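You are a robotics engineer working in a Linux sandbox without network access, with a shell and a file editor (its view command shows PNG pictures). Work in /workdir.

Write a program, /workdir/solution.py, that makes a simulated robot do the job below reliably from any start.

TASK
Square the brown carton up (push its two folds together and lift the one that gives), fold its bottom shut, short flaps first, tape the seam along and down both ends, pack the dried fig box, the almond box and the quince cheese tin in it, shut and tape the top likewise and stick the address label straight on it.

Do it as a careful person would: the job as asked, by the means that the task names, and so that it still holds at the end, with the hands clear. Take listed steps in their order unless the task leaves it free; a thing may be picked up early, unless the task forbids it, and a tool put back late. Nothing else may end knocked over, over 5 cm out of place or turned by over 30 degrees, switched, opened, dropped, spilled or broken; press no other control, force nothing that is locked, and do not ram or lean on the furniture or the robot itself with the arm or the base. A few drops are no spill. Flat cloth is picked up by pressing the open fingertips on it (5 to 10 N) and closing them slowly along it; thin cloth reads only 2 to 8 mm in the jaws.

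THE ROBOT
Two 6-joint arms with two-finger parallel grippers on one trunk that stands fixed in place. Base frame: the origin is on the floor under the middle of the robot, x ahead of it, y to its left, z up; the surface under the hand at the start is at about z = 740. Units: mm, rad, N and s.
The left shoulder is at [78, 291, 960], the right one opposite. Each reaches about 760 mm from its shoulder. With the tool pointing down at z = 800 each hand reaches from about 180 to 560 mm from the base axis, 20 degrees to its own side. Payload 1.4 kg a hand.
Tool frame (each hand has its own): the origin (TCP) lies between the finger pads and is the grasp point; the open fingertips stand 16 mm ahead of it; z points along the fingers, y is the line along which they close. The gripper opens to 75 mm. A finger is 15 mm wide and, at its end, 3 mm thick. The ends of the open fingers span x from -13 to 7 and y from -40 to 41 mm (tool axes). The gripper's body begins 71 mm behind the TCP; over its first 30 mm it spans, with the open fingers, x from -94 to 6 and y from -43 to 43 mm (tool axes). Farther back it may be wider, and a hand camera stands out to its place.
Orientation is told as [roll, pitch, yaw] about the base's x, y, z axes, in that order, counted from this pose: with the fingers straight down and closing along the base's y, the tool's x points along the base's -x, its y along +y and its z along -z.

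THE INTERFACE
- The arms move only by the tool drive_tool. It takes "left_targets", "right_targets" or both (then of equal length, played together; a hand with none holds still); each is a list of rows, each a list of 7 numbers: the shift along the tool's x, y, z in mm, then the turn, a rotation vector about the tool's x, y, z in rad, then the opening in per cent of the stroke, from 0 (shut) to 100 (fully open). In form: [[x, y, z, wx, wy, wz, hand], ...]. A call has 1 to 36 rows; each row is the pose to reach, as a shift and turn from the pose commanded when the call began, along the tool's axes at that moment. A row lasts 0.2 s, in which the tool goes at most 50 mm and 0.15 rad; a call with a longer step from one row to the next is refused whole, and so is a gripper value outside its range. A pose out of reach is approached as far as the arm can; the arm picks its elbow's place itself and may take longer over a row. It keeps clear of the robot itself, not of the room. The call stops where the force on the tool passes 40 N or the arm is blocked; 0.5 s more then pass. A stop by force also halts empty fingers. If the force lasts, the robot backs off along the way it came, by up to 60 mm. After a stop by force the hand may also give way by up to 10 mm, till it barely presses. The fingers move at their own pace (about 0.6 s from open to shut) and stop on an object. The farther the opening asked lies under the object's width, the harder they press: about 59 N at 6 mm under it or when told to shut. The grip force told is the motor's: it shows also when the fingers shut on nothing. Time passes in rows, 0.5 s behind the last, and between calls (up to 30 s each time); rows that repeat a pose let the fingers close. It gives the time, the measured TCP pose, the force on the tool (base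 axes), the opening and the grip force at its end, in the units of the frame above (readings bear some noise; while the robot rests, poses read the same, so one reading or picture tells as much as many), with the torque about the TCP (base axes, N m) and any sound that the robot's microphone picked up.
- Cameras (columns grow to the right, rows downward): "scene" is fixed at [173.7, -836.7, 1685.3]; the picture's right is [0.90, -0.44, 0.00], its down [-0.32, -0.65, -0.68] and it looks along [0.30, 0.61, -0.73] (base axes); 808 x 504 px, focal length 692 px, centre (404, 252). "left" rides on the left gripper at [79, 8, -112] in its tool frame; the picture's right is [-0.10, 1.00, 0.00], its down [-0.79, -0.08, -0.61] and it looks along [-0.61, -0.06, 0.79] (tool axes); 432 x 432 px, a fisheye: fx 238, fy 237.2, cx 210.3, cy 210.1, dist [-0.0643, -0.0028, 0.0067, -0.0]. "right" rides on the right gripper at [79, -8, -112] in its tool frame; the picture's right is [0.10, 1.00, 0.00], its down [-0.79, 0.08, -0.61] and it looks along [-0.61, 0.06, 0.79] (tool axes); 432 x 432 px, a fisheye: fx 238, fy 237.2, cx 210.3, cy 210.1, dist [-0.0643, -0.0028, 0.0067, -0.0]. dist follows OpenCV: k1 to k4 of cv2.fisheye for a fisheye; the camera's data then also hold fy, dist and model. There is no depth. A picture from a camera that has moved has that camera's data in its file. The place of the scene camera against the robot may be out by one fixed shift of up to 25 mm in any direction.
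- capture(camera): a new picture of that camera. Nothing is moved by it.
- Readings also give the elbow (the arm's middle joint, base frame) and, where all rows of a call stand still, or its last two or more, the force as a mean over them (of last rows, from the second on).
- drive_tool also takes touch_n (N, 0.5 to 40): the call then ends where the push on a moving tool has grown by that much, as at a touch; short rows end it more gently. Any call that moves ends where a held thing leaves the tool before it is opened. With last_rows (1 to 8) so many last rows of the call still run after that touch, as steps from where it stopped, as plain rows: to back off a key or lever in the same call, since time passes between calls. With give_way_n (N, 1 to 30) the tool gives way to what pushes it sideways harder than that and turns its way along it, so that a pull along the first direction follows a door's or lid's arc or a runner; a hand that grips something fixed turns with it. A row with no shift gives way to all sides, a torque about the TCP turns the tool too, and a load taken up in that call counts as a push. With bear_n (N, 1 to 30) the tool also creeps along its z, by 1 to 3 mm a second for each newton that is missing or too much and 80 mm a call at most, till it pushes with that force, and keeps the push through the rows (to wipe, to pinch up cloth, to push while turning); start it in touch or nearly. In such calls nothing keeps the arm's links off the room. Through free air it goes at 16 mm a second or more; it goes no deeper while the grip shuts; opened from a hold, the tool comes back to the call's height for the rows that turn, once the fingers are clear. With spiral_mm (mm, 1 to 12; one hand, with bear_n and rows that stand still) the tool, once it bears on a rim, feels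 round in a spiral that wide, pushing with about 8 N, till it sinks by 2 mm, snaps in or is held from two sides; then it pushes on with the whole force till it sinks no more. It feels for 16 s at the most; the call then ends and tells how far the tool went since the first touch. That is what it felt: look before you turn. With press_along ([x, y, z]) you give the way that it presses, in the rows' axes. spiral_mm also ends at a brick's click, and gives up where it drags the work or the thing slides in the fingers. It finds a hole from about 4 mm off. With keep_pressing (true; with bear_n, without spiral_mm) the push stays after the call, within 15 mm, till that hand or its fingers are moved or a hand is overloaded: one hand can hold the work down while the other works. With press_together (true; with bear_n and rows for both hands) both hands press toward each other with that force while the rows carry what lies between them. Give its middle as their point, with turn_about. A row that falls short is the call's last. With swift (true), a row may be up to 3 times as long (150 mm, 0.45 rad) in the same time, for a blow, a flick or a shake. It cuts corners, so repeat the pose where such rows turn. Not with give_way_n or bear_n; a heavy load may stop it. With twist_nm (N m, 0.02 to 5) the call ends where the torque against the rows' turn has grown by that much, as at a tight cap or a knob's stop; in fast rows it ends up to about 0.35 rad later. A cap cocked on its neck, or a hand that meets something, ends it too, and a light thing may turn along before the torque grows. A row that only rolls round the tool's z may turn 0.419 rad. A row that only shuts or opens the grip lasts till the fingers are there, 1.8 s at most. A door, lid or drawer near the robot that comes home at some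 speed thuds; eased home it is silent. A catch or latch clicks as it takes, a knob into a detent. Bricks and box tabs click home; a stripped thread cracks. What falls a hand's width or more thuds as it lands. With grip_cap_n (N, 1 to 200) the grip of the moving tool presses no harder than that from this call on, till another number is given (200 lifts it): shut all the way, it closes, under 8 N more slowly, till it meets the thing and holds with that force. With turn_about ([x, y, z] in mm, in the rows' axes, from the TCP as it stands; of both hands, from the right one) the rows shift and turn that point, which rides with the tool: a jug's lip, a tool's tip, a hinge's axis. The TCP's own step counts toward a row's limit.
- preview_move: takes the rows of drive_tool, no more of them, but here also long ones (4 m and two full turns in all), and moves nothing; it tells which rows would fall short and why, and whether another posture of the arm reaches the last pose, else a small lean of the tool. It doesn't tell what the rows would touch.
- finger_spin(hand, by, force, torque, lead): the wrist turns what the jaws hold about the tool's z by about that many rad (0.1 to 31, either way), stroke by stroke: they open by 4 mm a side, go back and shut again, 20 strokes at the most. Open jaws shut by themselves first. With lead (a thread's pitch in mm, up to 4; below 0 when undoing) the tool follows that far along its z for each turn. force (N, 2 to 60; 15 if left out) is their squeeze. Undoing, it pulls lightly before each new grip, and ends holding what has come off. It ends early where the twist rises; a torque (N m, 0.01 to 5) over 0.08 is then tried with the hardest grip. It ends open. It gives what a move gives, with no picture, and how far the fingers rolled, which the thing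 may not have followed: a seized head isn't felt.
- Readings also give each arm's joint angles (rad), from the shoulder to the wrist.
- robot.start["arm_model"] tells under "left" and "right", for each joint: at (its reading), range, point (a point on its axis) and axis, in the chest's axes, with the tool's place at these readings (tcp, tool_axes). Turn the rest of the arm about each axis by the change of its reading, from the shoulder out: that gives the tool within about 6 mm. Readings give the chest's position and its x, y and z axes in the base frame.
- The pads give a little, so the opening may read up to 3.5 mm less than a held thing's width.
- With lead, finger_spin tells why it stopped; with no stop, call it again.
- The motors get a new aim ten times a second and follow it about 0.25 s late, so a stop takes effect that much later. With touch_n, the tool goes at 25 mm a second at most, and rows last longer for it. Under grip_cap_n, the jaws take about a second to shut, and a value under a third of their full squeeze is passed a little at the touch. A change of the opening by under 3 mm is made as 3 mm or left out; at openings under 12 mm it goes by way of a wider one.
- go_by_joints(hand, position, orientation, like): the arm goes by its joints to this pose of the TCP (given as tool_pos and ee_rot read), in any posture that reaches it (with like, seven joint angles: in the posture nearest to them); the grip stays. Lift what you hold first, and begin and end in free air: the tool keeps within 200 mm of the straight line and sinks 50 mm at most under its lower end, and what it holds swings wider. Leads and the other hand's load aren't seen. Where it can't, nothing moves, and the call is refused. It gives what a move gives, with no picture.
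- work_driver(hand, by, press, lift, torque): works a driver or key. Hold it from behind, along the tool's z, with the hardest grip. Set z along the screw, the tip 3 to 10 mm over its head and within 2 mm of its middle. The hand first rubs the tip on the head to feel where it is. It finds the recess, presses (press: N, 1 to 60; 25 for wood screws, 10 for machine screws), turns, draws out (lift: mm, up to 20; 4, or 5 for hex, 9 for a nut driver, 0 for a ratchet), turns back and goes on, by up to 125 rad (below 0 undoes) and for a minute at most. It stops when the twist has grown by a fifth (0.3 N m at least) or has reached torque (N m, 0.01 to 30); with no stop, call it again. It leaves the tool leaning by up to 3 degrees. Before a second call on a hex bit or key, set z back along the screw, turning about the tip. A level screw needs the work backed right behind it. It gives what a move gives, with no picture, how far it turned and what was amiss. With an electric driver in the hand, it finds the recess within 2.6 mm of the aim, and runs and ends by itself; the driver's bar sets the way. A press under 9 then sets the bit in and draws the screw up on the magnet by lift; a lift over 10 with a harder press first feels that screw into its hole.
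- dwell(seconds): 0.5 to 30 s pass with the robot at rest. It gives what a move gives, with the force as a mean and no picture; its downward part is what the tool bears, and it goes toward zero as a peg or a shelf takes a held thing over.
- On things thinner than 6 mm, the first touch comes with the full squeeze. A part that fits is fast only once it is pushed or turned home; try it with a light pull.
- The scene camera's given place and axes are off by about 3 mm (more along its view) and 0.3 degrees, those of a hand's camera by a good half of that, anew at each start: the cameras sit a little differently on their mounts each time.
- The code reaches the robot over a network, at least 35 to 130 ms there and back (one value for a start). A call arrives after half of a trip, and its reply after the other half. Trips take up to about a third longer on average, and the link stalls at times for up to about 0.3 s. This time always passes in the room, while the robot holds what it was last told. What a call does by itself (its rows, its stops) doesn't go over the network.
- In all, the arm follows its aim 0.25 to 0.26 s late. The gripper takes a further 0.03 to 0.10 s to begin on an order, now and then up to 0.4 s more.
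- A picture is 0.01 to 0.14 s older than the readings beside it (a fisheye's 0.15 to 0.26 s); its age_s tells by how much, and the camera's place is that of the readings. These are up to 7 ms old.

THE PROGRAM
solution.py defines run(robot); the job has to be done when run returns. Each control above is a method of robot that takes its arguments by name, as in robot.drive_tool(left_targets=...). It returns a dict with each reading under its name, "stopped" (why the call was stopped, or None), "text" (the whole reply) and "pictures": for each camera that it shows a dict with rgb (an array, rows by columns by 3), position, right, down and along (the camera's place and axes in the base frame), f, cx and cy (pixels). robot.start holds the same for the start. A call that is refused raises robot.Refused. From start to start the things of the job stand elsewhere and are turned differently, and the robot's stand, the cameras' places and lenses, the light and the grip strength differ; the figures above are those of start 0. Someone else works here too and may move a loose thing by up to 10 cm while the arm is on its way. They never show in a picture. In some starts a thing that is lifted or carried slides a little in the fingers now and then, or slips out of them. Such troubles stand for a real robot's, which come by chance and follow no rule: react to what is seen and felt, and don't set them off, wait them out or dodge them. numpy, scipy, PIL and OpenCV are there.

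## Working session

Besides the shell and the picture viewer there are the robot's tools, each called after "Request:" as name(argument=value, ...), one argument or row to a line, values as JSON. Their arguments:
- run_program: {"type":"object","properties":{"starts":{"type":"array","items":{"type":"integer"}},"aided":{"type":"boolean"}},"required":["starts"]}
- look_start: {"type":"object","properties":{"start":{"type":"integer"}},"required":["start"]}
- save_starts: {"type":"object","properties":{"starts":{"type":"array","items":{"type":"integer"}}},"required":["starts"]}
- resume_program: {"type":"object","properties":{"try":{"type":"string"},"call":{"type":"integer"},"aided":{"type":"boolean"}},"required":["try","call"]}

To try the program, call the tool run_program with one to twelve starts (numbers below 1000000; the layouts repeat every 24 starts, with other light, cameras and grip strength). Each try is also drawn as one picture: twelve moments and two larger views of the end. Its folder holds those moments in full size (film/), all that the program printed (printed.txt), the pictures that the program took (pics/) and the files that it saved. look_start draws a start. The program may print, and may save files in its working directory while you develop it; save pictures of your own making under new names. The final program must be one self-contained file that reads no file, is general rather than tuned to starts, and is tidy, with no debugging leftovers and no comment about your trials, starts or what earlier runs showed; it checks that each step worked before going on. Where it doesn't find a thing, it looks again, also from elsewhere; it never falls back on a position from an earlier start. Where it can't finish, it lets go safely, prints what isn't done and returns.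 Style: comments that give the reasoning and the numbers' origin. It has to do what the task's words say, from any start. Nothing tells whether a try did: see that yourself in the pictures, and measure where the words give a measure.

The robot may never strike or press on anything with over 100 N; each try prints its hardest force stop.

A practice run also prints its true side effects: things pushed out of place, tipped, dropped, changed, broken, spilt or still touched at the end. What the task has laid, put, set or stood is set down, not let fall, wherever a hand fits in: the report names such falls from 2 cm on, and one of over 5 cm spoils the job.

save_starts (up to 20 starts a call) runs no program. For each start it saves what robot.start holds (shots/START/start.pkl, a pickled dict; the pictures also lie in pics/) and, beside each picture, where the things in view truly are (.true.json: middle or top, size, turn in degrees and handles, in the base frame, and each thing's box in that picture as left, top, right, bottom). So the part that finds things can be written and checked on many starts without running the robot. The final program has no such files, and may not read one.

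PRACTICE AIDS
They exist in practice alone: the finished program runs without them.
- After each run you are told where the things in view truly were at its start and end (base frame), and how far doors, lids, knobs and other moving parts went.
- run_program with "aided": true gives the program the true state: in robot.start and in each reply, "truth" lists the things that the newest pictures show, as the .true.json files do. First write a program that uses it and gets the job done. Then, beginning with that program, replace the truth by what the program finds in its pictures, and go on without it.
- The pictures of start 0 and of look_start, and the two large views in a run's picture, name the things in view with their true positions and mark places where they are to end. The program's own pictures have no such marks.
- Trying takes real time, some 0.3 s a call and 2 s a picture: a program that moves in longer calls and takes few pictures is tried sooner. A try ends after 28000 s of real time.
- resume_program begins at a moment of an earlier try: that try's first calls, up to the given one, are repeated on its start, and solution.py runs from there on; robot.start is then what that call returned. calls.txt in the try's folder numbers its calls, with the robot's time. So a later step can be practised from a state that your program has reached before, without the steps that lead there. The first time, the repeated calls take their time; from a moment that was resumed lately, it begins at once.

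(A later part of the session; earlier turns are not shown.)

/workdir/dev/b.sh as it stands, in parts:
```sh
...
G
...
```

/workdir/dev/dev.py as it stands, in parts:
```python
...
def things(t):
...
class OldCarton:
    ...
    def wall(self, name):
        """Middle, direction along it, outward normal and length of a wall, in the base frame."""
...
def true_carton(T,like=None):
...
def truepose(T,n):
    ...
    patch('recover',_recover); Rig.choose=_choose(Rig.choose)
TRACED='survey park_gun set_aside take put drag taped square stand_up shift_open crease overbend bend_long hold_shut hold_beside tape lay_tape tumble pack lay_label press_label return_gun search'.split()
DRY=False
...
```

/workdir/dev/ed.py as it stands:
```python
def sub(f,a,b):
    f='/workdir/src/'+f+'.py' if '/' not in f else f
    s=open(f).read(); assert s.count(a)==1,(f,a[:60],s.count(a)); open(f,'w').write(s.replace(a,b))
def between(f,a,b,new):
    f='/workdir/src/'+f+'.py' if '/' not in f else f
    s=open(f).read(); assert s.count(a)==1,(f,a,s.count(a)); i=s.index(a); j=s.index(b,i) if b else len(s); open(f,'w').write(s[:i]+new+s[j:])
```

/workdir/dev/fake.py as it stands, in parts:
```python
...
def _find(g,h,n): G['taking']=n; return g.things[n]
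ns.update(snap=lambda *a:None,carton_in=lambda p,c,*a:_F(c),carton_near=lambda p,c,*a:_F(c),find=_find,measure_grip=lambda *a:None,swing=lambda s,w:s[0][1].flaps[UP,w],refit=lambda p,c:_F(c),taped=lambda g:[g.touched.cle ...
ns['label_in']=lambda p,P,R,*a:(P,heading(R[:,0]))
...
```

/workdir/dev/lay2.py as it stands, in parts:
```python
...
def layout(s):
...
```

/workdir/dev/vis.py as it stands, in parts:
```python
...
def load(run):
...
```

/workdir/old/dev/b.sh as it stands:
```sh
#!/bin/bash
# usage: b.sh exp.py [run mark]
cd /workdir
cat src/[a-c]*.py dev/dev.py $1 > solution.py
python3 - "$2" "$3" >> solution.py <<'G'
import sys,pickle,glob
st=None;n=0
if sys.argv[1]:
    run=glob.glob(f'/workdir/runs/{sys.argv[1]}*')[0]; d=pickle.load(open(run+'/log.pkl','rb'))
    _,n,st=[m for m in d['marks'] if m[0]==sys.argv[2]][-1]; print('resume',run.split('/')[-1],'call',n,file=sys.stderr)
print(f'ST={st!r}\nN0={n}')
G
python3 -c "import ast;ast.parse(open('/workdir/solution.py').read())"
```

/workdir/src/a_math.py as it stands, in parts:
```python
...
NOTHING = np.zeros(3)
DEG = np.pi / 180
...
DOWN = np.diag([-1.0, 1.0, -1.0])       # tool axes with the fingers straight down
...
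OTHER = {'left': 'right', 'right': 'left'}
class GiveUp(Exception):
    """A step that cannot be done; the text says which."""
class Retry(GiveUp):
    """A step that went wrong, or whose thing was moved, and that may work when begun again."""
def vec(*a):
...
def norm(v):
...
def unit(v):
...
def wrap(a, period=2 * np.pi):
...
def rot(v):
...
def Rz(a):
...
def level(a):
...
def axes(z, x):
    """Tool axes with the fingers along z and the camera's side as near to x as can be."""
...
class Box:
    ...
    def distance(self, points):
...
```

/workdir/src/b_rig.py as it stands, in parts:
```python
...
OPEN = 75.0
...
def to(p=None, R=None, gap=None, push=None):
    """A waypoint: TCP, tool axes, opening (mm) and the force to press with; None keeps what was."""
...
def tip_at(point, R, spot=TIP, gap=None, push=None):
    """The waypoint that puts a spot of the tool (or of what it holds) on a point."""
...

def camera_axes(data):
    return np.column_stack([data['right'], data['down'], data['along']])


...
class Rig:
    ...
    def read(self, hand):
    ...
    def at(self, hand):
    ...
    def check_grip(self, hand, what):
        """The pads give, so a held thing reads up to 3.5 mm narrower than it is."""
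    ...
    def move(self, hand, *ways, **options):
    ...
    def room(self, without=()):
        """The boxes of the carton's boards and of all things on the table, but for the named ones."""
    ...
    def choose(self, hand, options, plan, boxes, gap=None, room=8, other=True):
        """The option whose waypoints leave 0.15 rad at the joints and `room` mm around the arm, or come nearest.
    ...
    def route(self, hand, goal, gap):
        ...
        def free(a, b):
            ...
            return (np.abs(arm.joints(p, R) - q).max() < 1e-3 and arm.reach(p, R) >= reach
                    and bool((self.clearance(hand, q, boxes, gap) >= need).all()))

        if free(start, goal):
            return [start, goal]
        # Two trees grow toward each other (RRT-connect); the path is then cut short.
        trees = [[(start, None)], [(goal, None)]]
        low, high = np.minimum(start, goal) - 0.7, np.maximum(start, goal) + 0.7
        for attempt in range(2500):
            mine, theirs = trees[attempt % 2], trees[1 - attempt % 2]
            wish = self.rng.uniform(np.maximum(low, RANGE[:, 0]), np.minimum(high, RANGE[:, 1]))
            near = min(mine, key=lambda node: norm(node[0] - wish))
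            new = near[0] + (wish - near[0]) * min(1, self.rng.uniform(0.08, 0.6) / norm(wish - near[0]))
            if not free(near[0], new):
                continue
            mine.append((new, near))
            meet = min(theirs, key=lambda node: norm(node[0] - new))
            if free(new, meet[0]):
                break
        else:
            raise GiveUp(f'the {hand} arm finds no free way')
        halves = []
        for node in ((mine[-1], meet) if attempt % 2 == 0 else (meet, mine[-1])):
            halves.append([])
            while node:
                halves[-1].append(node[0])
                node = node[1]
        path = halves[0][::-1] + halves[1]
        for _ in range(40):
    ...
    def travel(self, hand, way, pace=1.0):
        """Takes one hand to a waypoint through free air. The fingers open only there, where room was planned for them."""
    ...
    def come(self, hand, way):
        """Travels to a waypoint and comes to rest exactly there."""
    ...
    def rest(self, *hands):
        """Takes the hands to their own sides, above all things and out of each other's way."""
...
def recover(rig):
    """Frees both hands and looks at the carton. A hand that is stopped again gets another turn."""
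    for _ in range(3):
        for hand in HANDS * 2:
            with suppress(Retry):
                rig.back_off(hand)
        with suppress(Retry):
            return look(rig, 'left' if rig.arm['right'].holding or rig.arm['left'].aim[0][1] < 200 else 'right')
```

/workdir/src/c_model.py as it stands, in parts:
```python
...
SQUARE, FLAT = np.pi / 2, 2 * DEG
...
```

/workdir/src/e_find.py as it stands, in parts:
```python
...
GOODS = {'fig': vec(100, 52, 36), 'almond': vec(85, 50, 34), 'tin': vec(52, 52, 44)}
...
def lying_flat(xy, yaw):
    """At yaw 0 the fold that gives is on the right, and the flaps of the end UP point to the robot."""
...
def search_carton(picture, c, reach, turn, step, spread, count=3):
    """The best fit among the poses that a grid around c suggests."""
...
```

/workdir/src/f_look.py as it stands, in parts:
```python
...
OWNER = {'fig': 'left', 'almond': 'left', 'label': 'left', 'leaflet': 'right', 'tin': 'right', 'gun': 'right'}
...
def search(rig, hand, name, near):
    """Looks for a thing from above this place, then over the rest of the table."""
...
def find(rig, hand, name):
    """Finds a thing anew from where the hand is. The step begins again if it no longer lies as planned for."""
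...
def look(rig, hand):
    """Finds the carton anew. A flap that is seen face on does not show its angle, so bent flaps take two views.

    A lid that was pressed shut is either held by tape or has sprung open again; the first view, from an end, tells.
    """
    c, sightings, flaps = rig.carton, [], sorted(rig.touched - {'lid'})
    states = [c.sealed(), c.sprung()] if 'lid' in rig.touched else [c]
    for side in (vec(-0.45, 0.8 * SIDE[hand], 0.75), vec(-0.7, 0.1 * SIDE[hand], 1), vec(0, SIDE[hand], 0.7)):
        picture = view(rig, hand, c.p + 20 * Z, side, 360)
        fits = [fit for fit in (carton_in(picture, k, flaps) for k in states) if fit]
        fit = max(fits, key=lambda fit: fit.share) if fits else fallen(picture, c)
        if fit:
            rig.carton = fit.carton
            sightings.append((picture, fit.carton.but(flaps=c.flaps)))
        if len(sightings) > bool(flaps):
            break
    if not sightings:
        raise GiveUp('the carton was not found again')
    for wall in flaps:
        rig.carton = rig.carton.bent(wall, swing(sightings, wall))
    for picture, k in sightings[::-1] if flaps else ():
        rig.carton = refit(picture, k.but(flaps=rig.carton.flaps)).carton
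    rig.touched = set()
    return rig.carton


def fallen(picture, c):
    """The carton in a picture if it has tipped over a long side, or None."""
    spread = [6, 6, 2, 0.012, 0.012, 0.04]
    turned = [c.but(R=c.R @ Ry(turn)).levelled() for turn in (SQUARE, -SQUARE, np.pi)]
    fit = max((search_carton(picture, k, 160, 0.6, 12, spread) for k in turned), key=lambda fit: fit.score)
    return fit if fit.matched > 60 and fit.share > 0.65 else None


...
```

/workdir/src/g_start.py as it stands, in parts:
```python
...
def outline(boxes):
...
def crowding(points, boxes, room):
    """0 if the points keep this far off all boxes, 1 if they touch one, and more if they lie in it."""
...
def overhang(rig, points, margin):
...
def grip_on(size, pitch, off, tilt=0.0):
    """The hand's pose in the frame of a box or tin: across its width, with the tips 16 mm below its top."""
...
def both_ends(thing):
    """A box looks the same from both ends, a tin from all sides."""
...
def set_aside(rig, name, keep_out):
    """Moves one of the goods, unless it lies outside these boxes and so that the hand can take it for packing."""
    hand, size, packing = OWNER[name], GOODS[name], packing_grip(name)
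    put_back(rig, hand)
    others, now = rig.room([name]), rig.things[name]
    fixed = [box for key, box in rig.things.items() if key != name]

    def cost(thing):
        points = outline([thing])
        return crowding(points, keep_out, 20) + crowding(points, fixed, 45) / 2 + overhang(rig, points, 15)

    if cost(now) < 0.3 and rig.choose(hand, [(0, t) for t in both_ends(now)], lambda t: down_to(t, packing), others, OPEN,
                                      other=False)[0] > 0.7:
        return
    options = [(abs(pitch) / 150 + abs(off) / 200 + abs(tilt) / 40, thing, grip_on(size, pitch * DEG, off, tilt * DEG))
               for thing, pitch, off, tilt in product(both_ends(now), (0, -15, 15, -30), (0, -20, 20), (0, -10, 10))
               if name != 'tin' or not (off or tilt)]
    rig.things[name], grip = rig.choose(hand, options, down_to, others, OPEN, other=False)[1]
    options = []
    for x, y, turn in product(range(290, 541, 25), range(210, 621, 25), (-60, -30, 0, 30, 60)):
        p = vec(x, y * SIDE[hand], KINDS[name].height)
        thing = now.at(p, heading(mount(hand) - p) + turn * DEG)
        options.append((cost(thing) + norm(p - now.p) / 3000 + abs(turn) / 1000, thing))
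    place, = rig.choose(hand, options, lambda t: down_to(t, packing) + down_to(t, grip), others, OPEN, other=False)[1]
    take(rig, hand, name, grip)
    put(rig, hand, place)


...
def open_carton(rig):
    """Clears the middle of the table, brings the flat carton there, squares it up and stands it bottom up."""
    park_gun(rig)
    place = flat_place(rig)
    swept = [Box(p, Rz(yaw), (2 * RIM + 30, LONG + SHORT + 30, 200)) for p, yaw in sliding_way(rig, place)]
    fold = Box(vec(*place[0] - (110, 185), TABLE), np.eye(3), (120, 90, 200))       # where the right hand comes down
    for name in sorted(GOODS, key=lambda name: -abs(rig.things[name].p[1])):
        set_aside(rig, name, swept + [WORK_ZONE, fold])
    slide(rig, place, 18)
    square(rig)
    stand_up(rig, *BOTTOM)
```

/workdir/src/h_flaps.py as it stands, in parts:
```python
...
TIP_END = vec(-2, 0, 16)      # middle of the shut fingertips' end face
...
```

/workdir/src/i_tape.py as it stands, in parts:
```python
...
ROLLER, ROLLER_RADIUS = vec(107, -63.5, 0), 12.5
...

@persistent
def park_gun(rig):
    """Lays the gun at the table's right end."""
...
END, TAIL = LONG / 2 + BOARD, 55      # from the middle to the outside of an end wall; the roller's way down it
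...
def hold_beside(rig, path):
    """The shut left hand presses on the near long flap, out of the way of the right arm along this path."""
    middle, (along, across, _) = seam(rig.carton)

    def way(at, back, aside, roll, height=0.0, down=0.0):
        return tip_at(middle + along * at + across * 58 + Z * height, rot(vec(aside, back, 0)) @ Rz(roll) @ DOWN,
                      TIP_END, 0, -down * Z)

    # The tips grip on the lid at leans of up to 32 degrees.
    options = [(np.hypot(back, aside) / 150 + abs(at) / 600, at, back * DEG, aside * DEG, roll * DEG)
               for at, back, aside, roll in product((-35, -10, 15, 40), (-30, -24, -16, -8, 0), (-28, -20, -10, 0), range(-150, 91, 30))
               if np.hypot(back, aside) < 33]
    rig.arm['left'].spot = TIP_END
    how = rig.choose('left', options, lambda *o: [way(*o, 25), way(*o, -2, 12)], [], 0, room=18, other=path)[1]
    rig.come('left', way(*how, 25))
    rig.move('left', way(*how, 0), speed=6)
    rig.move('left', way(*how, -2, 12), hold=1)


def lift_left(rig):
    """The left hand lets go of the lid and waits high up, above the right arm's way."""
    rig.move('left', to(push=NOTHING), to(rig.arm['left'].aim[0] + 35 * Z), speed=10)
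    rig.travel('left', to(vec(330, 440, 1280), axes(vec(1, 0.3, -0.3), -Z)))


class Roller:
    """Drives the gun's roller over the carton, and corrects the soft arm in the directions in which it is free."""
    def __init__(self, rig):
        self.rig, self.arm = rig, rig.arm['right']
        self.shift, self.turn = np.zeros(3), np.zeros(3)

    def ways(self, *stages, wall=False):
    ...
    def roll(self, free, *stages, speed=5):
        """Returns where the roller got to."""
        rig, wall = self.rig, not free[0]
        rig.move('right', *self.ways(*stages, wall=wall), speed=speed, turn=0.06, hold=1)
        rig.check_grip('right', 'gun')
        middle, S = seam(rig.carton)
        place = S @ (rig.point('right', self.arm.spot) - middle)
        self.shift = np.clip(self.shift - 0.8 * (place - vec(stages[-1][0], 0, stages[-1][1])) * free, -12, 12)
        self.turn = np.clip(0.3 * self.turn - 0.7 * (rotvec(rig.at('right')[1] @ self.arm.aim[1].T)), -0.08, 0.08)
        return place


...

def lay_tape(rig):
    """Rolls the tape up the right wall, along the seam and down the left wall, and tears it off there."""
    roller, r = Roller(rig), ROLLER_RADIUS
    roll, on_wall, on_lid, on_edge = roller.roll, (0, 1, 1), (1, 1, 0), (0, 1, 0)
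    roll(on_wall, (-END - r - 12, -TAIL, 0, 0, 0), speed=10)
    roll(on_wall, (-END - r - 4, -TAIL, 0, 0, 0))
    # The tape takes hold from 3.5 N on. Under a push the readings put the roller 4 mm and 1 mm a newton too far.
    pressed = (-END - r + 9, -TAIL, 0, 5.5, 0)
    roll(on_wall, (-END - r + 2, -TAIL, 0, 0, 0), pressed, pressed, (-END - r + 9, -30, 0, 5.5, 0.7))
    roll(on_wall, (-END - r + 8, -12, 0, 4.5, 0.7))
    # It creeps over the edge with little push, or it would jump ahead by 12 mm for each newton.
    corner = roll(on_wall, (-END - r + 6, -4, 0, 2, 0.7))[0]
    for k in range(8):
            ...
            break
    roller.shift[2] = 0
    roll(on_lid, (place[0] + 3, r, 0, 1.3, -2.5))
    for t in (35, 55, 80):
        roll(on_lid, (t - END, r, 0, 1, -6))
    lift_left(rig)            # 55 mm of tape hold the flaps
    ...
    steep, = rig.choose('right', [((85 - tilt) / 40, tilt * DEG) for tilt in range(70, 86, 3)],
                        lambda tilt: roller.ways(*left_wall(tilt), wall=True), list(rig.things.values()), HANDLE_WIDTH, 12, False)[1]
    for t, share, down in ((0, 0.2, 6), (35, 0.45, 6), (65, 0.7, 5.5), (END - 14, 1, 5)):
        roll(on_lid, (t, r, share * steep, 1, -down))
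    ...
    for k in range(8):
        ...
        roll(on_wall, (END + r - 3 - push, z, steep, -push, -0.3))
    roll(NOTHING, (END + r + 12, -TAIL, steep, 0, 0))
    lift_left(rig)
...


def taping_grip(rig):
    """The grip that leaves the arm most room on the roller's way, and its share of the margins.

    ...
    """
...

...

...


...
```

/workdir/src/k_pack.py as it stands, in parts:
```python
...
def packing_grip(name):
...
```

```bash
cd /workdir; export OMP_NUM_THREADS=1
python3 - <<'E'
exec(open('dev/ed.py').read())
f='src/g_start.py'
sub(f,'''@persistent
def set_aside(''','''def pull_out(rig, name):
    """Slides one of the goods away from what hems it in, under the shut fingertips."""
    hand, thing, others = OWNER[name], rig.things[name], rig.room([name])
    points, top = outline([thing]), thing.p + Z * GOODS[name][2] / 2
    by = min((level(a * DEG) * far for a, far in product(range(0, 360, 15), (30, 50, 70, 90))),
             key=lambda by: sum(crowding(points + by * t, others, 45 * t) for t in (0.3, 0.6, 1))
             + overhang(rig, points + by, 15) + norm(by) / 300)

    def ways(R):
        stages = [(0, 50, None), (0, 8, None), (0, 0, None), (0, -1, -6 * Z), (1, -1, -6 * Z + 2.5 * unit(by)), (1, 0, NOTHING), (1, 50, None)]
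        return [tip_at(top + by * t + Z * height, R, TIP_END, 0, push) for t, height, push in stages]

    options = [(np.hypot(a, b) / 100, rot(vec(a, b, 0) * DEG) @ Rz(roll * DEG) @ DOWN)
               for a, b, roll in product((0, -10, 10, -20, 20), (0, -10, 10, -20, 20), range(-180, 180, 30))]
    rig.arm[hand].spot = TIP_END
    R, = rig.choose(hand, options, ways, others, 0, room=12, other=False)[1]
    rig.rest(OTHER[hand])
    rig.come(hand, ways(R)[0])
    top += (find(rig, hand, name).p - thing.p) * (1, 1, 0)
    rig.move(hand, *ways(R)[1:], speed=6, hold=1)
    rig.things[name] = thing.at(thing.p + by, thing.yaw)
    rig.things[name] = search(rig, hand, name, thing.p + by)


def easiest_grip(rig, name):
    """The grip on one of the goods that leaves the hand most room, with 3 mm at least."""
    for _ in range(3):
        options = [(abs(pitch) / 150 + abs(off) / 200 + abs(tilt) / 40, thing, grip_on(GOODS[name], pitch * DEG, off, tilt * DEG))
                   for thing, pitch, off, tilt in product(both_ends(rig.things[name]), (0, -15, 15, -30), (0, -20, 20), (0, -10, 10))
                   if name != 'tin' or not (off or tilt)]
        share, (rig.things[name], grip) = rig.choose(OWNER[name], options, down_to, rig.room([name]), OPEN, other=False)
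        if share > 3 / 8:
            return grip
        pull_out(rig, name)
    raise GiveUp(f'the hand has no room to take the {name}')


@persistent
def set_aside(''')
between(f,'''    options = [(abs(pitch) / 150 + abs(off) / 200 + abs(tilt) / 40, thing, grip_on(size,''','''    for x, y, turn in product(range(290, 541''','''    grip, options = easiest_grip(rig, name), []
''')
sub(f,"hand, size, packing = OWNER[name], GOODS[name], packing_grip(name)","hand, packing = OWNER[name], packing_grip(name)")
sub(f,"key=lambda name: -abs(rig.things[name].p[1])):","key=lambda name: -rig.things['label'].distance(rig.things[name].p)):")
f='src/b_rig.py'
sub(f,"raise GiveUp(f'the {hand} arm finds no free way')","raise Retry(f'the {hand} arm finds no free way')")
sub(f,"range(2500)","range(1500)")
sub(f,'''        with suppress(Retry):
            return look(''','''        with suppress(Retry):
            if rig.arm['right'].aim[0][1] > 50:       # it lies under the left arm, which has to make way first
                rig.travel('left', HIGH)
                rig.rest('right')
            return look(''')
sub(f,'''def camera_axes(data)''','''HIGH = to(vec(330, 440, 1280), axes(vec(1, 0.3, -0.3), -Z))       # where the left hand lets the right arm pass under it


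def camera_axes(data)''')
f='src/i_tape.py'
sub(f,"rig.travel('left', to(vec(330, 440, 1280), axes(vec(1, 0.3, -0.3), -Z)))","rig.travel('left', HIGH)")
sub(f,'''               for at, back, aside, roll in product((-35, -10, 15, 40), (-30, -24, -16, -8, 0), (-28, -20, -10, 0), range(-150, 91, 30))''',
'''               for at, back, aside, roll in product((-30, -10, 5, 20, 40), range(-28, 1, 7), range(-30, -5, 6), (-150, *range(-45, 61, 15)))''')
sub(f,"(np.hypot(back, aside) / 150 + abs(at) / 600, at,","(np.hypot(back, aside) / 300 + abs(at) / 1000, at,")
sub(f,"0, room=18, other=path)","0, room=22, other=path)")
sub(f,"HANDLE_WIDTH, 12, False)[1]","HANDLE_WIDTH, 9, False)[1]")
f='src/f_look.py'
sub(f,'''def fallen(picture, c):
    """The carton in a picture if it has tipped over a long side, or None."""''','''def astray(picture, c):
    """The carton in a picture if it has been pushed far off or has tipped over a long side, or None."""''')
sub(f,"for turn in (SQUARE, -SQUARE, np.pi)]","for turn in (0, SQUARE, -SQUARE, np.pi)]")
sub(f,"search_carton(picture, k, 160, 0.6, 12, spread)","search_carton(picture, k, 200, 0.7, 12, spread)")
sub(f,"else fallen(picture, c)","else astray(picture, c)")
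E
grep -n "def between" -A6 dev/ed.py; sed -n '/^def set_aside/,/^# ----/p' src/g_start.py
cat > dev/mk24.py <<'E'
exec(open('dev/lay2.py').read().split("if __name__=='__main__':\n  for s")[0])
S=pickle.load(open('dev/surveys.pkl','rb'))
for s in range(24):
    if s in (*range(11),13): continue
    st=pickle.loads(S[s%11]); T=layout(s); ga=vec(0,0,0); c=true_carton(T); st['c']=lying_flat(c.p[:2],c.yaw).__dict__
    for n in ('label','gun','tin','fig','almond','leaflet'):
        tp=truepose(T,n) or (dict(gun=(vec(580,-400,769),.15),leaflet=(vec(720,0,741),0))[n]); st['things'][n]=(tp[0],wrap(tp[1],np.pi))
    st['table']=pickle.loads(S[0])['table']; st['table']['centre']=st['table']['centre']+X*min(0,min(v[0][0] for v in st['things'].values())-60-(st['table']['centre'][0]-st['table']['half'][0]))
    S[s]=pickle.dumps(st)
pickle.dump(S,open('dev/surveys.pkl','wb'))
E
python3 dev/mk24.py; sed -i "s/^TRACED='survey /TRACED='pull_out survey /" dev/dev.py; sed -i "s/find=_find,/find=_find,search=lambda g,h,n,p:g.things[n],/" dev/fake.py; dev/b.sh open; (python3 dev/fake.py -q 0 1 2 3 4 5 6 7 8 9 10 11 > /tmp/a) & python3 dev/fake.py -q 12 13 14 15 16 17 18 19 20 21 22 23 > /tmp/b; wait; cat /tmp/a /tmp/b | grep -v "^ *take\|^ *put\|^park\|^drag\|^square\|^stand_up\|^== mark\|^set_aside\|^sim" | cut -c1-170
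```

```text
4:def between(f,a,b,new):
5-    f='/workdir/src/'+f+'.py' if '/' not in f else f
6-    s=open(f).read(); assert s.count(a)==1,(f,a,s.count(a)); i=s.index(a); j=s.index(b,i) if b else len(s); open(f,'w').write(s[:i]+new+s[j:])
def set_aside(rig, name, keep_out):
    """Moves one of the goods, unless it lies outside these boxes and so that the hand can take it for packing."""
    hand, packing = OWNER[name], packing_grip(name)
    put_back(rig, hand)
    others, now = rig.room([name]), rig.things[name]
    fixed = [box for key, box in rig.things.items() if key != name]

    def cost(thing):
        points = outline([thing])
        return crowding(points, keep_out, 20) + crowding(points, fixed, 45) / 2 + overhang(rig, points, 15)

    if cost(now) < 0.3 and rig.choose(hand, [(0, t) for t in both_ends(now)], lambda t: down_to(t, packing), others, OPEN,
                                      other=False)[0] > 0.7:
        return
    grip, options = easiest_grip(rig, name), []
    for x, y, turn in product(range(290, 541, 25), range(210, 621, 25), (-60, -30, 0, 30, 60)):
        p = vec(x, y * SIDE[hand], KINDS[name].height)
        thing = now.at(p, heading(mount(hand) - p) + turn * DEG)
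        options.append((cost(thing) + norm(p - now.p) / 3000 + abs(turn) / 1000, thing))
    place, = rig.choose(hand, options, lambda t: down_to(t, packing) + down_to(t, grip), others, OPEN, other=False)[1]
    take(rig, hand, name, grip)
    put(rig, hand, place)


# ---------------------------------------------------------------- squaring the carton up
========= 0
   choose r -125.00 (-1 20d 52d 40)
========= 1
   !! t=91 square:1708 apart 130 reach {'l': 0.78} obst {'l': (165, 'fig')} stand {'l': 0}
   !! t=93 square:1709 apart 136 reach {'l': 0.78} obst {'l': (165, 'fig')} stand {'l': 0}
   !! t=94 square:1710 apart 138 reach {'l': 0.78} obst {'l': (165, 'fig')} stand {'l': 2}
   choose r -125.00 (-1 20d 52d 40)
========= 2
   choose l -2.60 (almond@[472 250]81 ([-23   0  17] R))
  pull_out almond t=64 #37
    <lambda> left almond [427 328 757] t=79 #41
   choose l -125.00 ([  0 -25   6] -180d 0d)
   choose r -125.00 (-1 20d 52d 40)
========= 3
   choose l 0.93 (fig@[396  83]185 ([ 1  0 18] R))
   choose l 0.15 ([-45 -25   6] -60d 24d)
   !! t=115 square:1708 apart 126 reach {'l': 0.83} obst {'l': (241, 'tin')} stand {'l': 1}
   !! t=117 square:1709 apart 138 reach {'l': 0.83} obst {'l': (241, 'tin')} stand {'l': 1}
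   !! t=132 square:1715 apart 20 reach {'r': 0.42} obst {'r': (103, 'tin')} stand {'r': 83}
   !! t=172 square:1717 apart 23 reach {'r': 0.44} obst {'r': (128, 'leaflet')} stand {'r': 124}
   choose r -125.00 (-1 20d 52d 40)
========= 4
   choose l 0.92 ([-45 -25   6] -60d 24d)
   choose r -125.00 (-1 20d 52d 40)
========= 5
   choose l -125.00 (almond@[482 340]-1)
   choose l -125.00 ([  0 -25   6] -180d 0d)
   choose r -125.00 (-1 20d 52d 40)
========= 6
   choose l -125.00 ([  0 -25   6] -180d 0d)
   !! t=114 square:1715 apart 20 reach {'r': 0.4} obst {'r': (102, 'tin')} stand {'r': 95}
   !! t=154 square:1717 apart 23 reach {'r': 0.42} obst {'r': (208, 'tin')} stand {'r': 122}
   choose r -125.00 (-1 20d 52d 40)
========= 7
   choose l 0.75 ([-45 -25   6] -60d 24d)
   choose r -125.00 (-1 20d 52d 40)
========= 8
   choose l -125.00 (fig@[461 410]16)
   !! t=95 square:1708 apart 139 reach {'l': 0.75} obst {'l': (194, 'almond')} stand {'l': 2}
   !! t=96 square:1709 apart 150 reach {'l': 0.75} obst {'l': (194, 'almond')} stand {'l': 2}
   choose r -125.00 (-1 20d 52d 40)
========= 9
   choose l 0.82 ([-45 -25   6] -60d 24d)
   choose r -125.00 (-1 20d 52d 40)
========= 10
   choose l 0.91 (fig@[479 161]148 ([ 5  0 17] R))
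   choose l -125.00 ([  0 -25   6] -180d 0d)
   choose r 0.88 (0d 0d 0d 1)
   choose l 0.38 (30d)
   choose r 0.90 (35d 10d)
   !! t=96 square:1708 apart 84 reach {'l': 0.77} obst {'l': (221, 'tin')} stand {'l': -7}
   !! t=98 square:1709 apart 93 reach {'l': 0.78} obst {'l': (221, 'tin')} stand {'l': -7}
   !! t=99 square:1710 apart 96 reach {'l': 0.76} obst {'l': (220, 'tin')} stand {'l': -4}
   !! t=113 square:1715 apart 17 reach {'r': 0.39} obst {'r': (99, 'tin')} stand {'r': 60}
   !! t=153 square:1717 apart 18 reach {'r': 0.41} obst {'r': (207, 'tin')} stand {'r': 108}
   choose r -125.00 (-1 20d 52d 40)
========= 11
   choose r -125.00 (-1 20d 52d 40)
========= 12
   choose l -125.00 ([  0 -25   6] -180d 0d)
   choose r -125.00 (-1 20d 52d 40)
========= 13
   choose l -125.00 ([  0 -25   6] -180d 0d)
   choose r -125.00 (-1 20d 52d 40)
========= 14
   choose l -125.00 (almond@[583 325]-32)
   !! t=129 square:1715 apart 22 reach {'r': 0.43} obst {'r': (96, 'tin')} stand {'r': 92}
   choose r -125.00 (-1 20d 52d 40)
========= 15
   choose l -1.55 (almond@[428 347]166)
   choose r -125.00 (-1 20d 52d 40)
========= 16
   choose l 0.86 (almond@[285 340]170)
   !! t=97 square:1708 apart 140 reach {'l': 0.78} obst {'l': (205, 'almond')} stand {'l': -3}
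   !! t=99 square:1709 apart 152 reach {'l': 0.78} obst {'l': (205, 'almond')} stand {'l': -3}
   !! t=100 square:1710 apart 147 reach {'l': 0.78} obst {'l': (204, 'almond')} stand {'l': -1}
   choose r -125.00 (-1 20d 52d 40)
========= 17
   choose r 0.91 (35d 10d)
   !! t=110 square:1708 apart 132 reach {'l': 0.92} obst {'l': (229, 'tin')} stand {'l': 1}
   !! t=112 square:1709 apart 142 reach {'l': 0.92} obst {'l': (229, 'tin')} stand {'l': 1}
   !! t=127 square:1715 apart 17 reach {'r': 0.35} obst {'r': (95, 'tin')} stand {'r': 89}
   !! t=167 square:1717 apart 18 reach {'r': 0.37} obst {'r': (199, 'leaflet')} stand {'r': 118}
   choose r -125.00 (-1 20d 52d 40)
========= 18
   choose l 0.09 (almond@[328 376]163)
   choose r -125.00 (-1 20d 52d 40)
========= 19
   !! t=91 square:1708 apart 139 reach {'l': 0.75} obst {'l': (234, 'tin')} stand {'l': 2}
   !! t=93 square:1709 apart 150 reach {'l': 0.75} obst {'l': (234, 'tin')} stand {'l': 2}
   choose r -125.00 (-1 20d 52d 40)
========= 20
   !! t=51 take:1492 apart 511 reach {'l': 0.15} obst {'l': (-3, 'label')} stand {'l': 111}
   choose l -125.00 ([  0 -25   6] -180d 0d)
   choose r -125.00 (-1 20d 52d 40)
========= 21
   choose l 0.86 ([-45 -25   6] -60d 24d)
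   choose r -125.00 (-1 20d 52d 40)
========= 22
   choose l -125.00 (fig@[455 219]-1)
   choose l 0.22 ([-45 -25   6] -60d 24d)
   !! t=97 square:1708 apart 129 reach {'l': 0.78} obst {'l': (250, 'tin')} stand {'l': -1}
   !! t=99 square:1709 apart 135 reach {'l': 0.78} obst {'l': (250, 'tin')} stand {'l': -1}
   !! t=100 square:1710 apart 137 reach {'l': 0.78} obst {'l': (246, 'tin')} stand {'l': 1}
   choose r -125.00 (-1 20d 52d 40)
========= 23
   choose l -3.41 (almond@[412 348]190)
   choose r -125.00 (-1 20d 52d 40)
```

```bash
cd /workdir; export OMP_NUM_THREADS=1; python3 - <<'E'
exec(open('dev/ed.py').read())
f='src/g_start.py'
sub(f,'''        if share > 3 / 8:
''','''        if share > 3 / 8 and not crowding(outline([rig.things[name]]), [rig.things['label']], 5):
''')
sub(f,'''with 3 mm at least."""''','''3 mm at least. It is not lifted from under the label."""''')
f='src/i_tape.py'
sub(f,'''        self.shift, self.turn = np.zeros(3), np.zeros(3)
''','''        self.shift, self.turn, self.last = np.zeros(3), np.zeros(3), None
''')
sub(f,'''        rig, wall = self.rig, not free[0]
''','''        rig, wall, self.last = self.rig, not free[0], stages[-1]
''')
sub(f,'''def lay_tape(rig):
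    """Rolls the tape up the right wall, along the seam and down the left wall, and tears it off there."""
    roller, r = Roller(rig), ROLLER_RADIUS
    roll, on_wall, on_lid, on_edge = roller.roll, (0, 1, 1), (1, 1, 0), (0, 1, 0)
''','''def lay_tape(rig, roller):
    """Rolls the tape up the right wall, along the seam and down the left wall."""
    r, roll, on_wall, on_lid, on_edge = ROLLER_RADIUS, roller.roll, (0, 1, 1), (1, 1, 0), (0, 1, 0)
''')
between(f,'''    roll(NOTHING, (END + r + 12, -TAIL, steep, 0, 0))''','''def taping_grip''','''

def tear_off(rig, roller):
    """Takes the gun off, wherever it has got to, so that the tape runs over the blade. 100 mm of free tape tear there."""
    rig.check_grip('right', 'gun')
    t, z, tilt = roller.last[:3]
    if t > END:
        roller.roll(NOTHING, (END + ROLLER_RADIUS + 12, z, tilt, 0, 0))
        stages = [(END + ROLLER_RADIUS + out, max(up, z + 10), 35 * DEG) for out, up in ((15, -TAIL), (50, -10), (60, 40), (60, 70))]
    else:
        stages = [(t - 25, z + 30, tilt), (max(t - 80, -END - 55), z + 80, tilt / 2)]
    if t > 0:
        lift_left(rig)
    for stage in stages:
        roller.roll(NOTHING, (*stage, 0, 0), speed=12)


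''')
sub(f,'''    lay_tape(rig)
''','''    roller = Roller(rig)
    try:
        lay_tape(rig, roller)
    finally:
        tear_off(rig, roller)
''')
E
sed -i "s/^TRACED='pull_out /TRACED='tear_off pull_out /" dev/dev.py; dev/b.sh done; (python3 dev/fake.py -q 2 10 13 16 > /tmp/a) & python3 dev/fake.py -q 20 17 3 22 > /tmp/b; wait; cat /tmp/a /tmp/b | grep "===\|!!\|choose\|GIVE\|Error\|pull_out\|^sim" | grep -v "125.00" | cut -c1-150
```

```text
========= 2
   choose l -2.60 (almond@[472 250]81 ([-23   0  17] R))
  pull_out almond t=64 #37
   choose r 0.69 (8d -40)
   choose l 0.31 (20d -30)
   choose r -333.33 (-1 60d 70 85d)
       choose l 0.67 (-10 -14d -24d 15d)
   choose l 0.88 ((-15 15d 75d))
   choose l 0.88 ((-40 15d 75d))
   choose l 0.70 (12d -40)
   choose r -333.33 (-1 60d 70 85d)
     choose l 0.95 (50 30d 0d)
       choose l 0.77 (5 -7d -30d -15d)
   choose l 0.69 (25d 0d -1)
   choose r 0.91 (0d 0d -180d 1)
sim 1462 cpu 49
========= 10
   choose l 0.91 (fig@[479 161]148 ([ 5  0 17] R))
   choose r 0.88 (0d 0d 0d 1)
   choose l 0.38 (30d)
   choose r 0.90 (35d 10d)
   !! t=96 square:1708 apart 84 reach {'l': 0.77} obst {'l': (221, 'tin')} stand {'l': -7}
   !! t=98 square:1709 apart 93 reach {'l': 0.78} obst {'l': (221, 'tin')} stand {'l': -7}
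   !! t=99 square:1710 apart 96 reach {'l': 0.76} obst {'l': (220, 'tin')} stand {'l': -4}
   !! t=113 square:1715 apart 17 reach {'r': 0.39} obst {'r': (99, 'tin')} stand {'r': 60}
   !! t=153 square:1717 apart 18 reach {'r': 0.41} obst {'r': (207, 'tin')} stand {'r': 108}
   choose r 0.80 (8d -30)
   choose l 0.35 (20d -25)
   choose r -333.33 (-1 60d 70 85d)
       choose l 0.61 (-10 -14d -18d 30d)
   choose l 0.72 (12d -40)
   choose r -333.33 (-1 60d 70 85d)
       choose l 0.77 (5 -7d -30d -15d)
   choose l 0.69 (20d 0d -1)
   choose r 0.94 (0d 0d -180d 1)
sim 1394 cpu 44
========= 13
   choose r 0.80 (8d -30)
   choose l 0.35 (20d -25)
   choose r -333.33 (-1 60d 70 85d)
       choose l 0.60 (-10 -21d -18d 30d)
   choose l 0.82 ((-15 15d 30d))
   choose l 0.66 ((-40 15d 30d))
   choose l 0.94 ((-65 30d 45d))
   choose l 0.94 ((-65 30d 45d))
   choose l 0.72 (12d -40)
   choose r -333.33 (-1 60d 70 85d)
     choose r 0.93 (85d)
       choose l 0.86 (20 -14d -24d -15d)
   choose l 0.93 (0d 0d -45d 1)
   choose l 0.69 (20d 0d -1)
   choose r 0.93 (0d 0d -180d 1)
sim 1417 cpu 46
========= 16
   choose l 0.86 (almond@[285 340]170)
   !! t=97 square:1708 apart 140 reach {'l': 0.78} obst {'l': (205, 'almond')} stand {'l': -3}
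   !! t=99 square:1709 apart 152 reach {'l': 0.78} obst {'l': (205, 'almond')} stand {'l': -3}
   !! t=100 square:1710 apart 147 reach {'l': 0.78} obst {'l': (204, 'almond')} stand {'l': -1}
   choose r 0.72 (12d -40)
   choose l 0.62 (16d -35)
   choose r -333.33 (-1 60d 70 85d)
     choose r 0.94 (85d)
       choose l 0.59 (-30 -7d -30d 15d)
   choose l 0.51 ((-15 25d 15d))
   choose l 0.93 ((-40 25d 15d))
   choose l 0.80 (8d -30)
   choose r -333.33 (-1 60d 70 85d)
       choose l 0.61 (5 0d -30d -15d)
   choose l 0.69 (35d 0d -1)
   choose r 0.90 (0d 0d -180d 1)
sim 1416 cpu 43
========= 20
  pull_out almond t=40 #24
   choose r 0.80 (8d -30)
   choose l 0.35 (20d -25)
   choose r -333.33 (-1 60d 70 85d)
       choose l 0.74 (-10 -21d -18d 30d)
   choose l 0.72 (12d -40)
   choose r -333.33 (-1 60d 70 85d)
       choose l 0.57 (40 -21d -12d 0d)
   !! t=1268 hold_beside:2098 apart 21 reach {'l': 0.74} obst {'l': (245, 'label')} stand {'l': 92}
   !! t=1269 hold_beside:2099 apart 20 reach {'l': 0.73} obst {'l': (244, 'label')} stand {'l': 91}
   !! t=1271 lay_tape:2167 apart 21 reach {'r': 0.35} obst {'r': (141, 'label')} stand {'r': 43}
   !! t=1273 lay_tape:2169 apart 22 reach {'r': 0.36} obst {'r': (137, 'label')} stand {'r': 30}
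   choose l 0.69 (15d 0d 1)
   choose r 0.89 (0d 0d -180d 1)
sim 1436 cpu 49
========= 17
   choose r 0.91 (35d 10d)
   !! t=110 square:1708 apart 132 reach {'l': 0.92} obst {'l': (229, 'tin')} stand {'l': 1}
   !! t=112 square:1709 apart 142 reach {'l': 0.92} obst {'l': (229, 'tin')} stand {'l': 1}
   !! t=127 square:1715 apart 17 reach {'r': 0.35} obst {'r': (95, 'tin')} stand {'r': 89}
   !! t=167 square:1717 apart 18 reach {'r': 0.37} obst {'r': (199, 'leaflet')} stand {'r': 118}
   choose r 0.72 (12d -40)
   choose l 0.62 (16d -35)
   choose r -333.33 (-1 60d 70 85d)
       choose l 0.57 (-30 -7d -30d 15d)
   !! t=586 hold_beside:2097 apart 23 reach {'l': 0.56} obst {'l': (214, 'leaflet')} stand {'l': 119}
   !! t=591 hold_beside:2097 apart 23 reach {'l': 0.56} obst {'l': (237, 'almond')} stand {'l': 119}
   !! t=592 hold_beside:2098 apart 23 reach {'l': 0.58} obst {'l': (237, 'almond')} stand {'l': 119}
   !! t=594 hold_beside:2099 apart 23 reach {'l': 0.66} obst {'l': (236, 'leaflet')} stand {'l': 119}
   !! t=596 lay_tape:2167 apart 20 reach {'r': 0.51} obst {'r': (188, 'fig')} stand {'r': 78}
   !! t=597 lay_tape:2169 apart 23 reach {'r': 0.45} obst {'r': (177, 'fig')} stand {'r': 78}
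   choose l 0.45 ((-15 25d 45d))
   choose l 0.80 ((-40 25d 45d))
   choose l 0.80 ((-65 25d 45d))
   choose l 0.80 ((-40 25d 45d))
   choose l 0.73 (8d -35)
   choose r -333.33 (-1 60d 70 85d)
       choose l 0.58 (20 -7d -18d 15d)
   !! t=1258 hold_beside:2099 apart 24 reach {'l': 0.68} obst {'l': (226, 'leaflet')} stand {'l': 111}
   !! t=1260 lay_tape:2167 apart 24 reach {'r': 0.45} obst {'r': (144, 'label')} stand {'r': 46}
   choose l 0.69 (15d 0d 1)
   choose r 0.91 (0d 0d -180d 1)
sim 1425 cpu 44
========= 3
   choose l 0.93 (fig@[396  83]185 ([ 1  0 18] R))
   choose l 0.15 ([-45 -25   6] -60d 24d)
   !! t=115 square:1708 apart 126 reach {'l': 0.83} obst {'l': (241, 'tin')} stand {'l': 1}
   !! t=117 square:1709 apart 138 reach {'l': 0.83} obst {'l': (241, 'tin')} stand {'l': 1}
   !! t=132 square:1715 apart 20 reach {'r': 0.42} obst {'r': (103, 'tin')} stand {'r': 83}
   !! t=172 square:1717 apart 23 reach {'r': 0.44} obst {'r': (128, 'leaflet')} stand {'r': 124}
   choose r 0.72 (12d -40)
   choose l 0.35 (16d -35)
   choose r -333.33 (-1 60d 70 85d)
       choose l 0.60 (-30 -7d -30d 15d)
   choose l -0.04 ((-15 45d 15d))
   choose l 0.21 ((-40 40d 30d))
   choose l 0.33 ((-65 35d 30d))
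   choose l 0.33 ((-65 35d 30d))
   choose l 0.72 (12d -40)
   choose r -333.33 (-1 60d 70 85d)
       choose l 0.52 (20 -7d -18d 15d)
   !! t=1267 hold_beside:2099 apart 24 reach {'l': 0.61} obst {'l': (190, 'label')} stand {'l': 110}
   !! t=1269 lay_tape:2167 apart 24 reach {'r': 0.48} obst {'r': (83, 'label')} stand {'r': 43}
   choose l 0.69 (15d 0d 1)
   choose r 0.91 (0d 0d -180d 1)
sim 1436 cpu 47
========= 22
   choose l 0.22 ([-45 -25   6] -60d 24d)
   !! t=97 square:1708 apart 129 reach {'l': 0.78} obst {'l': (250, 'tin')} stand {'l': -1}
   !! t=99 square:1709 apart 135 reach {'l': 0.78} obst {'l': (250, 'tin')} stand {'l': -1}
   !! t=100 square:1710 apart 137 reach {'l': 0.78} obst {'l': (246, 'tin')} stand {'l': 1}
   choose r 0.80 (8d -30)
   choose l 0.35 (20d -25)
   choose r -333.33 (-1 60d 70 85d)
       choose l 0.80 (-10 -21d -18d 30d)
   choose l 0.72 (12d -40)
   choose r -333.33 (-1 60d 70 85d)
     choose r 0.93 (82d)
       choose l 0.80 (5 -14d -24d 0d)
   choose l 0.69 (15d 0d -1)
   choose r 0.94 (0d 0d -180d 1)
sim 1406 cpu 43
```

```bash
cd /workdir; cp -r src old/src_080; dev/b.sh real
```

```text
(no output)
```

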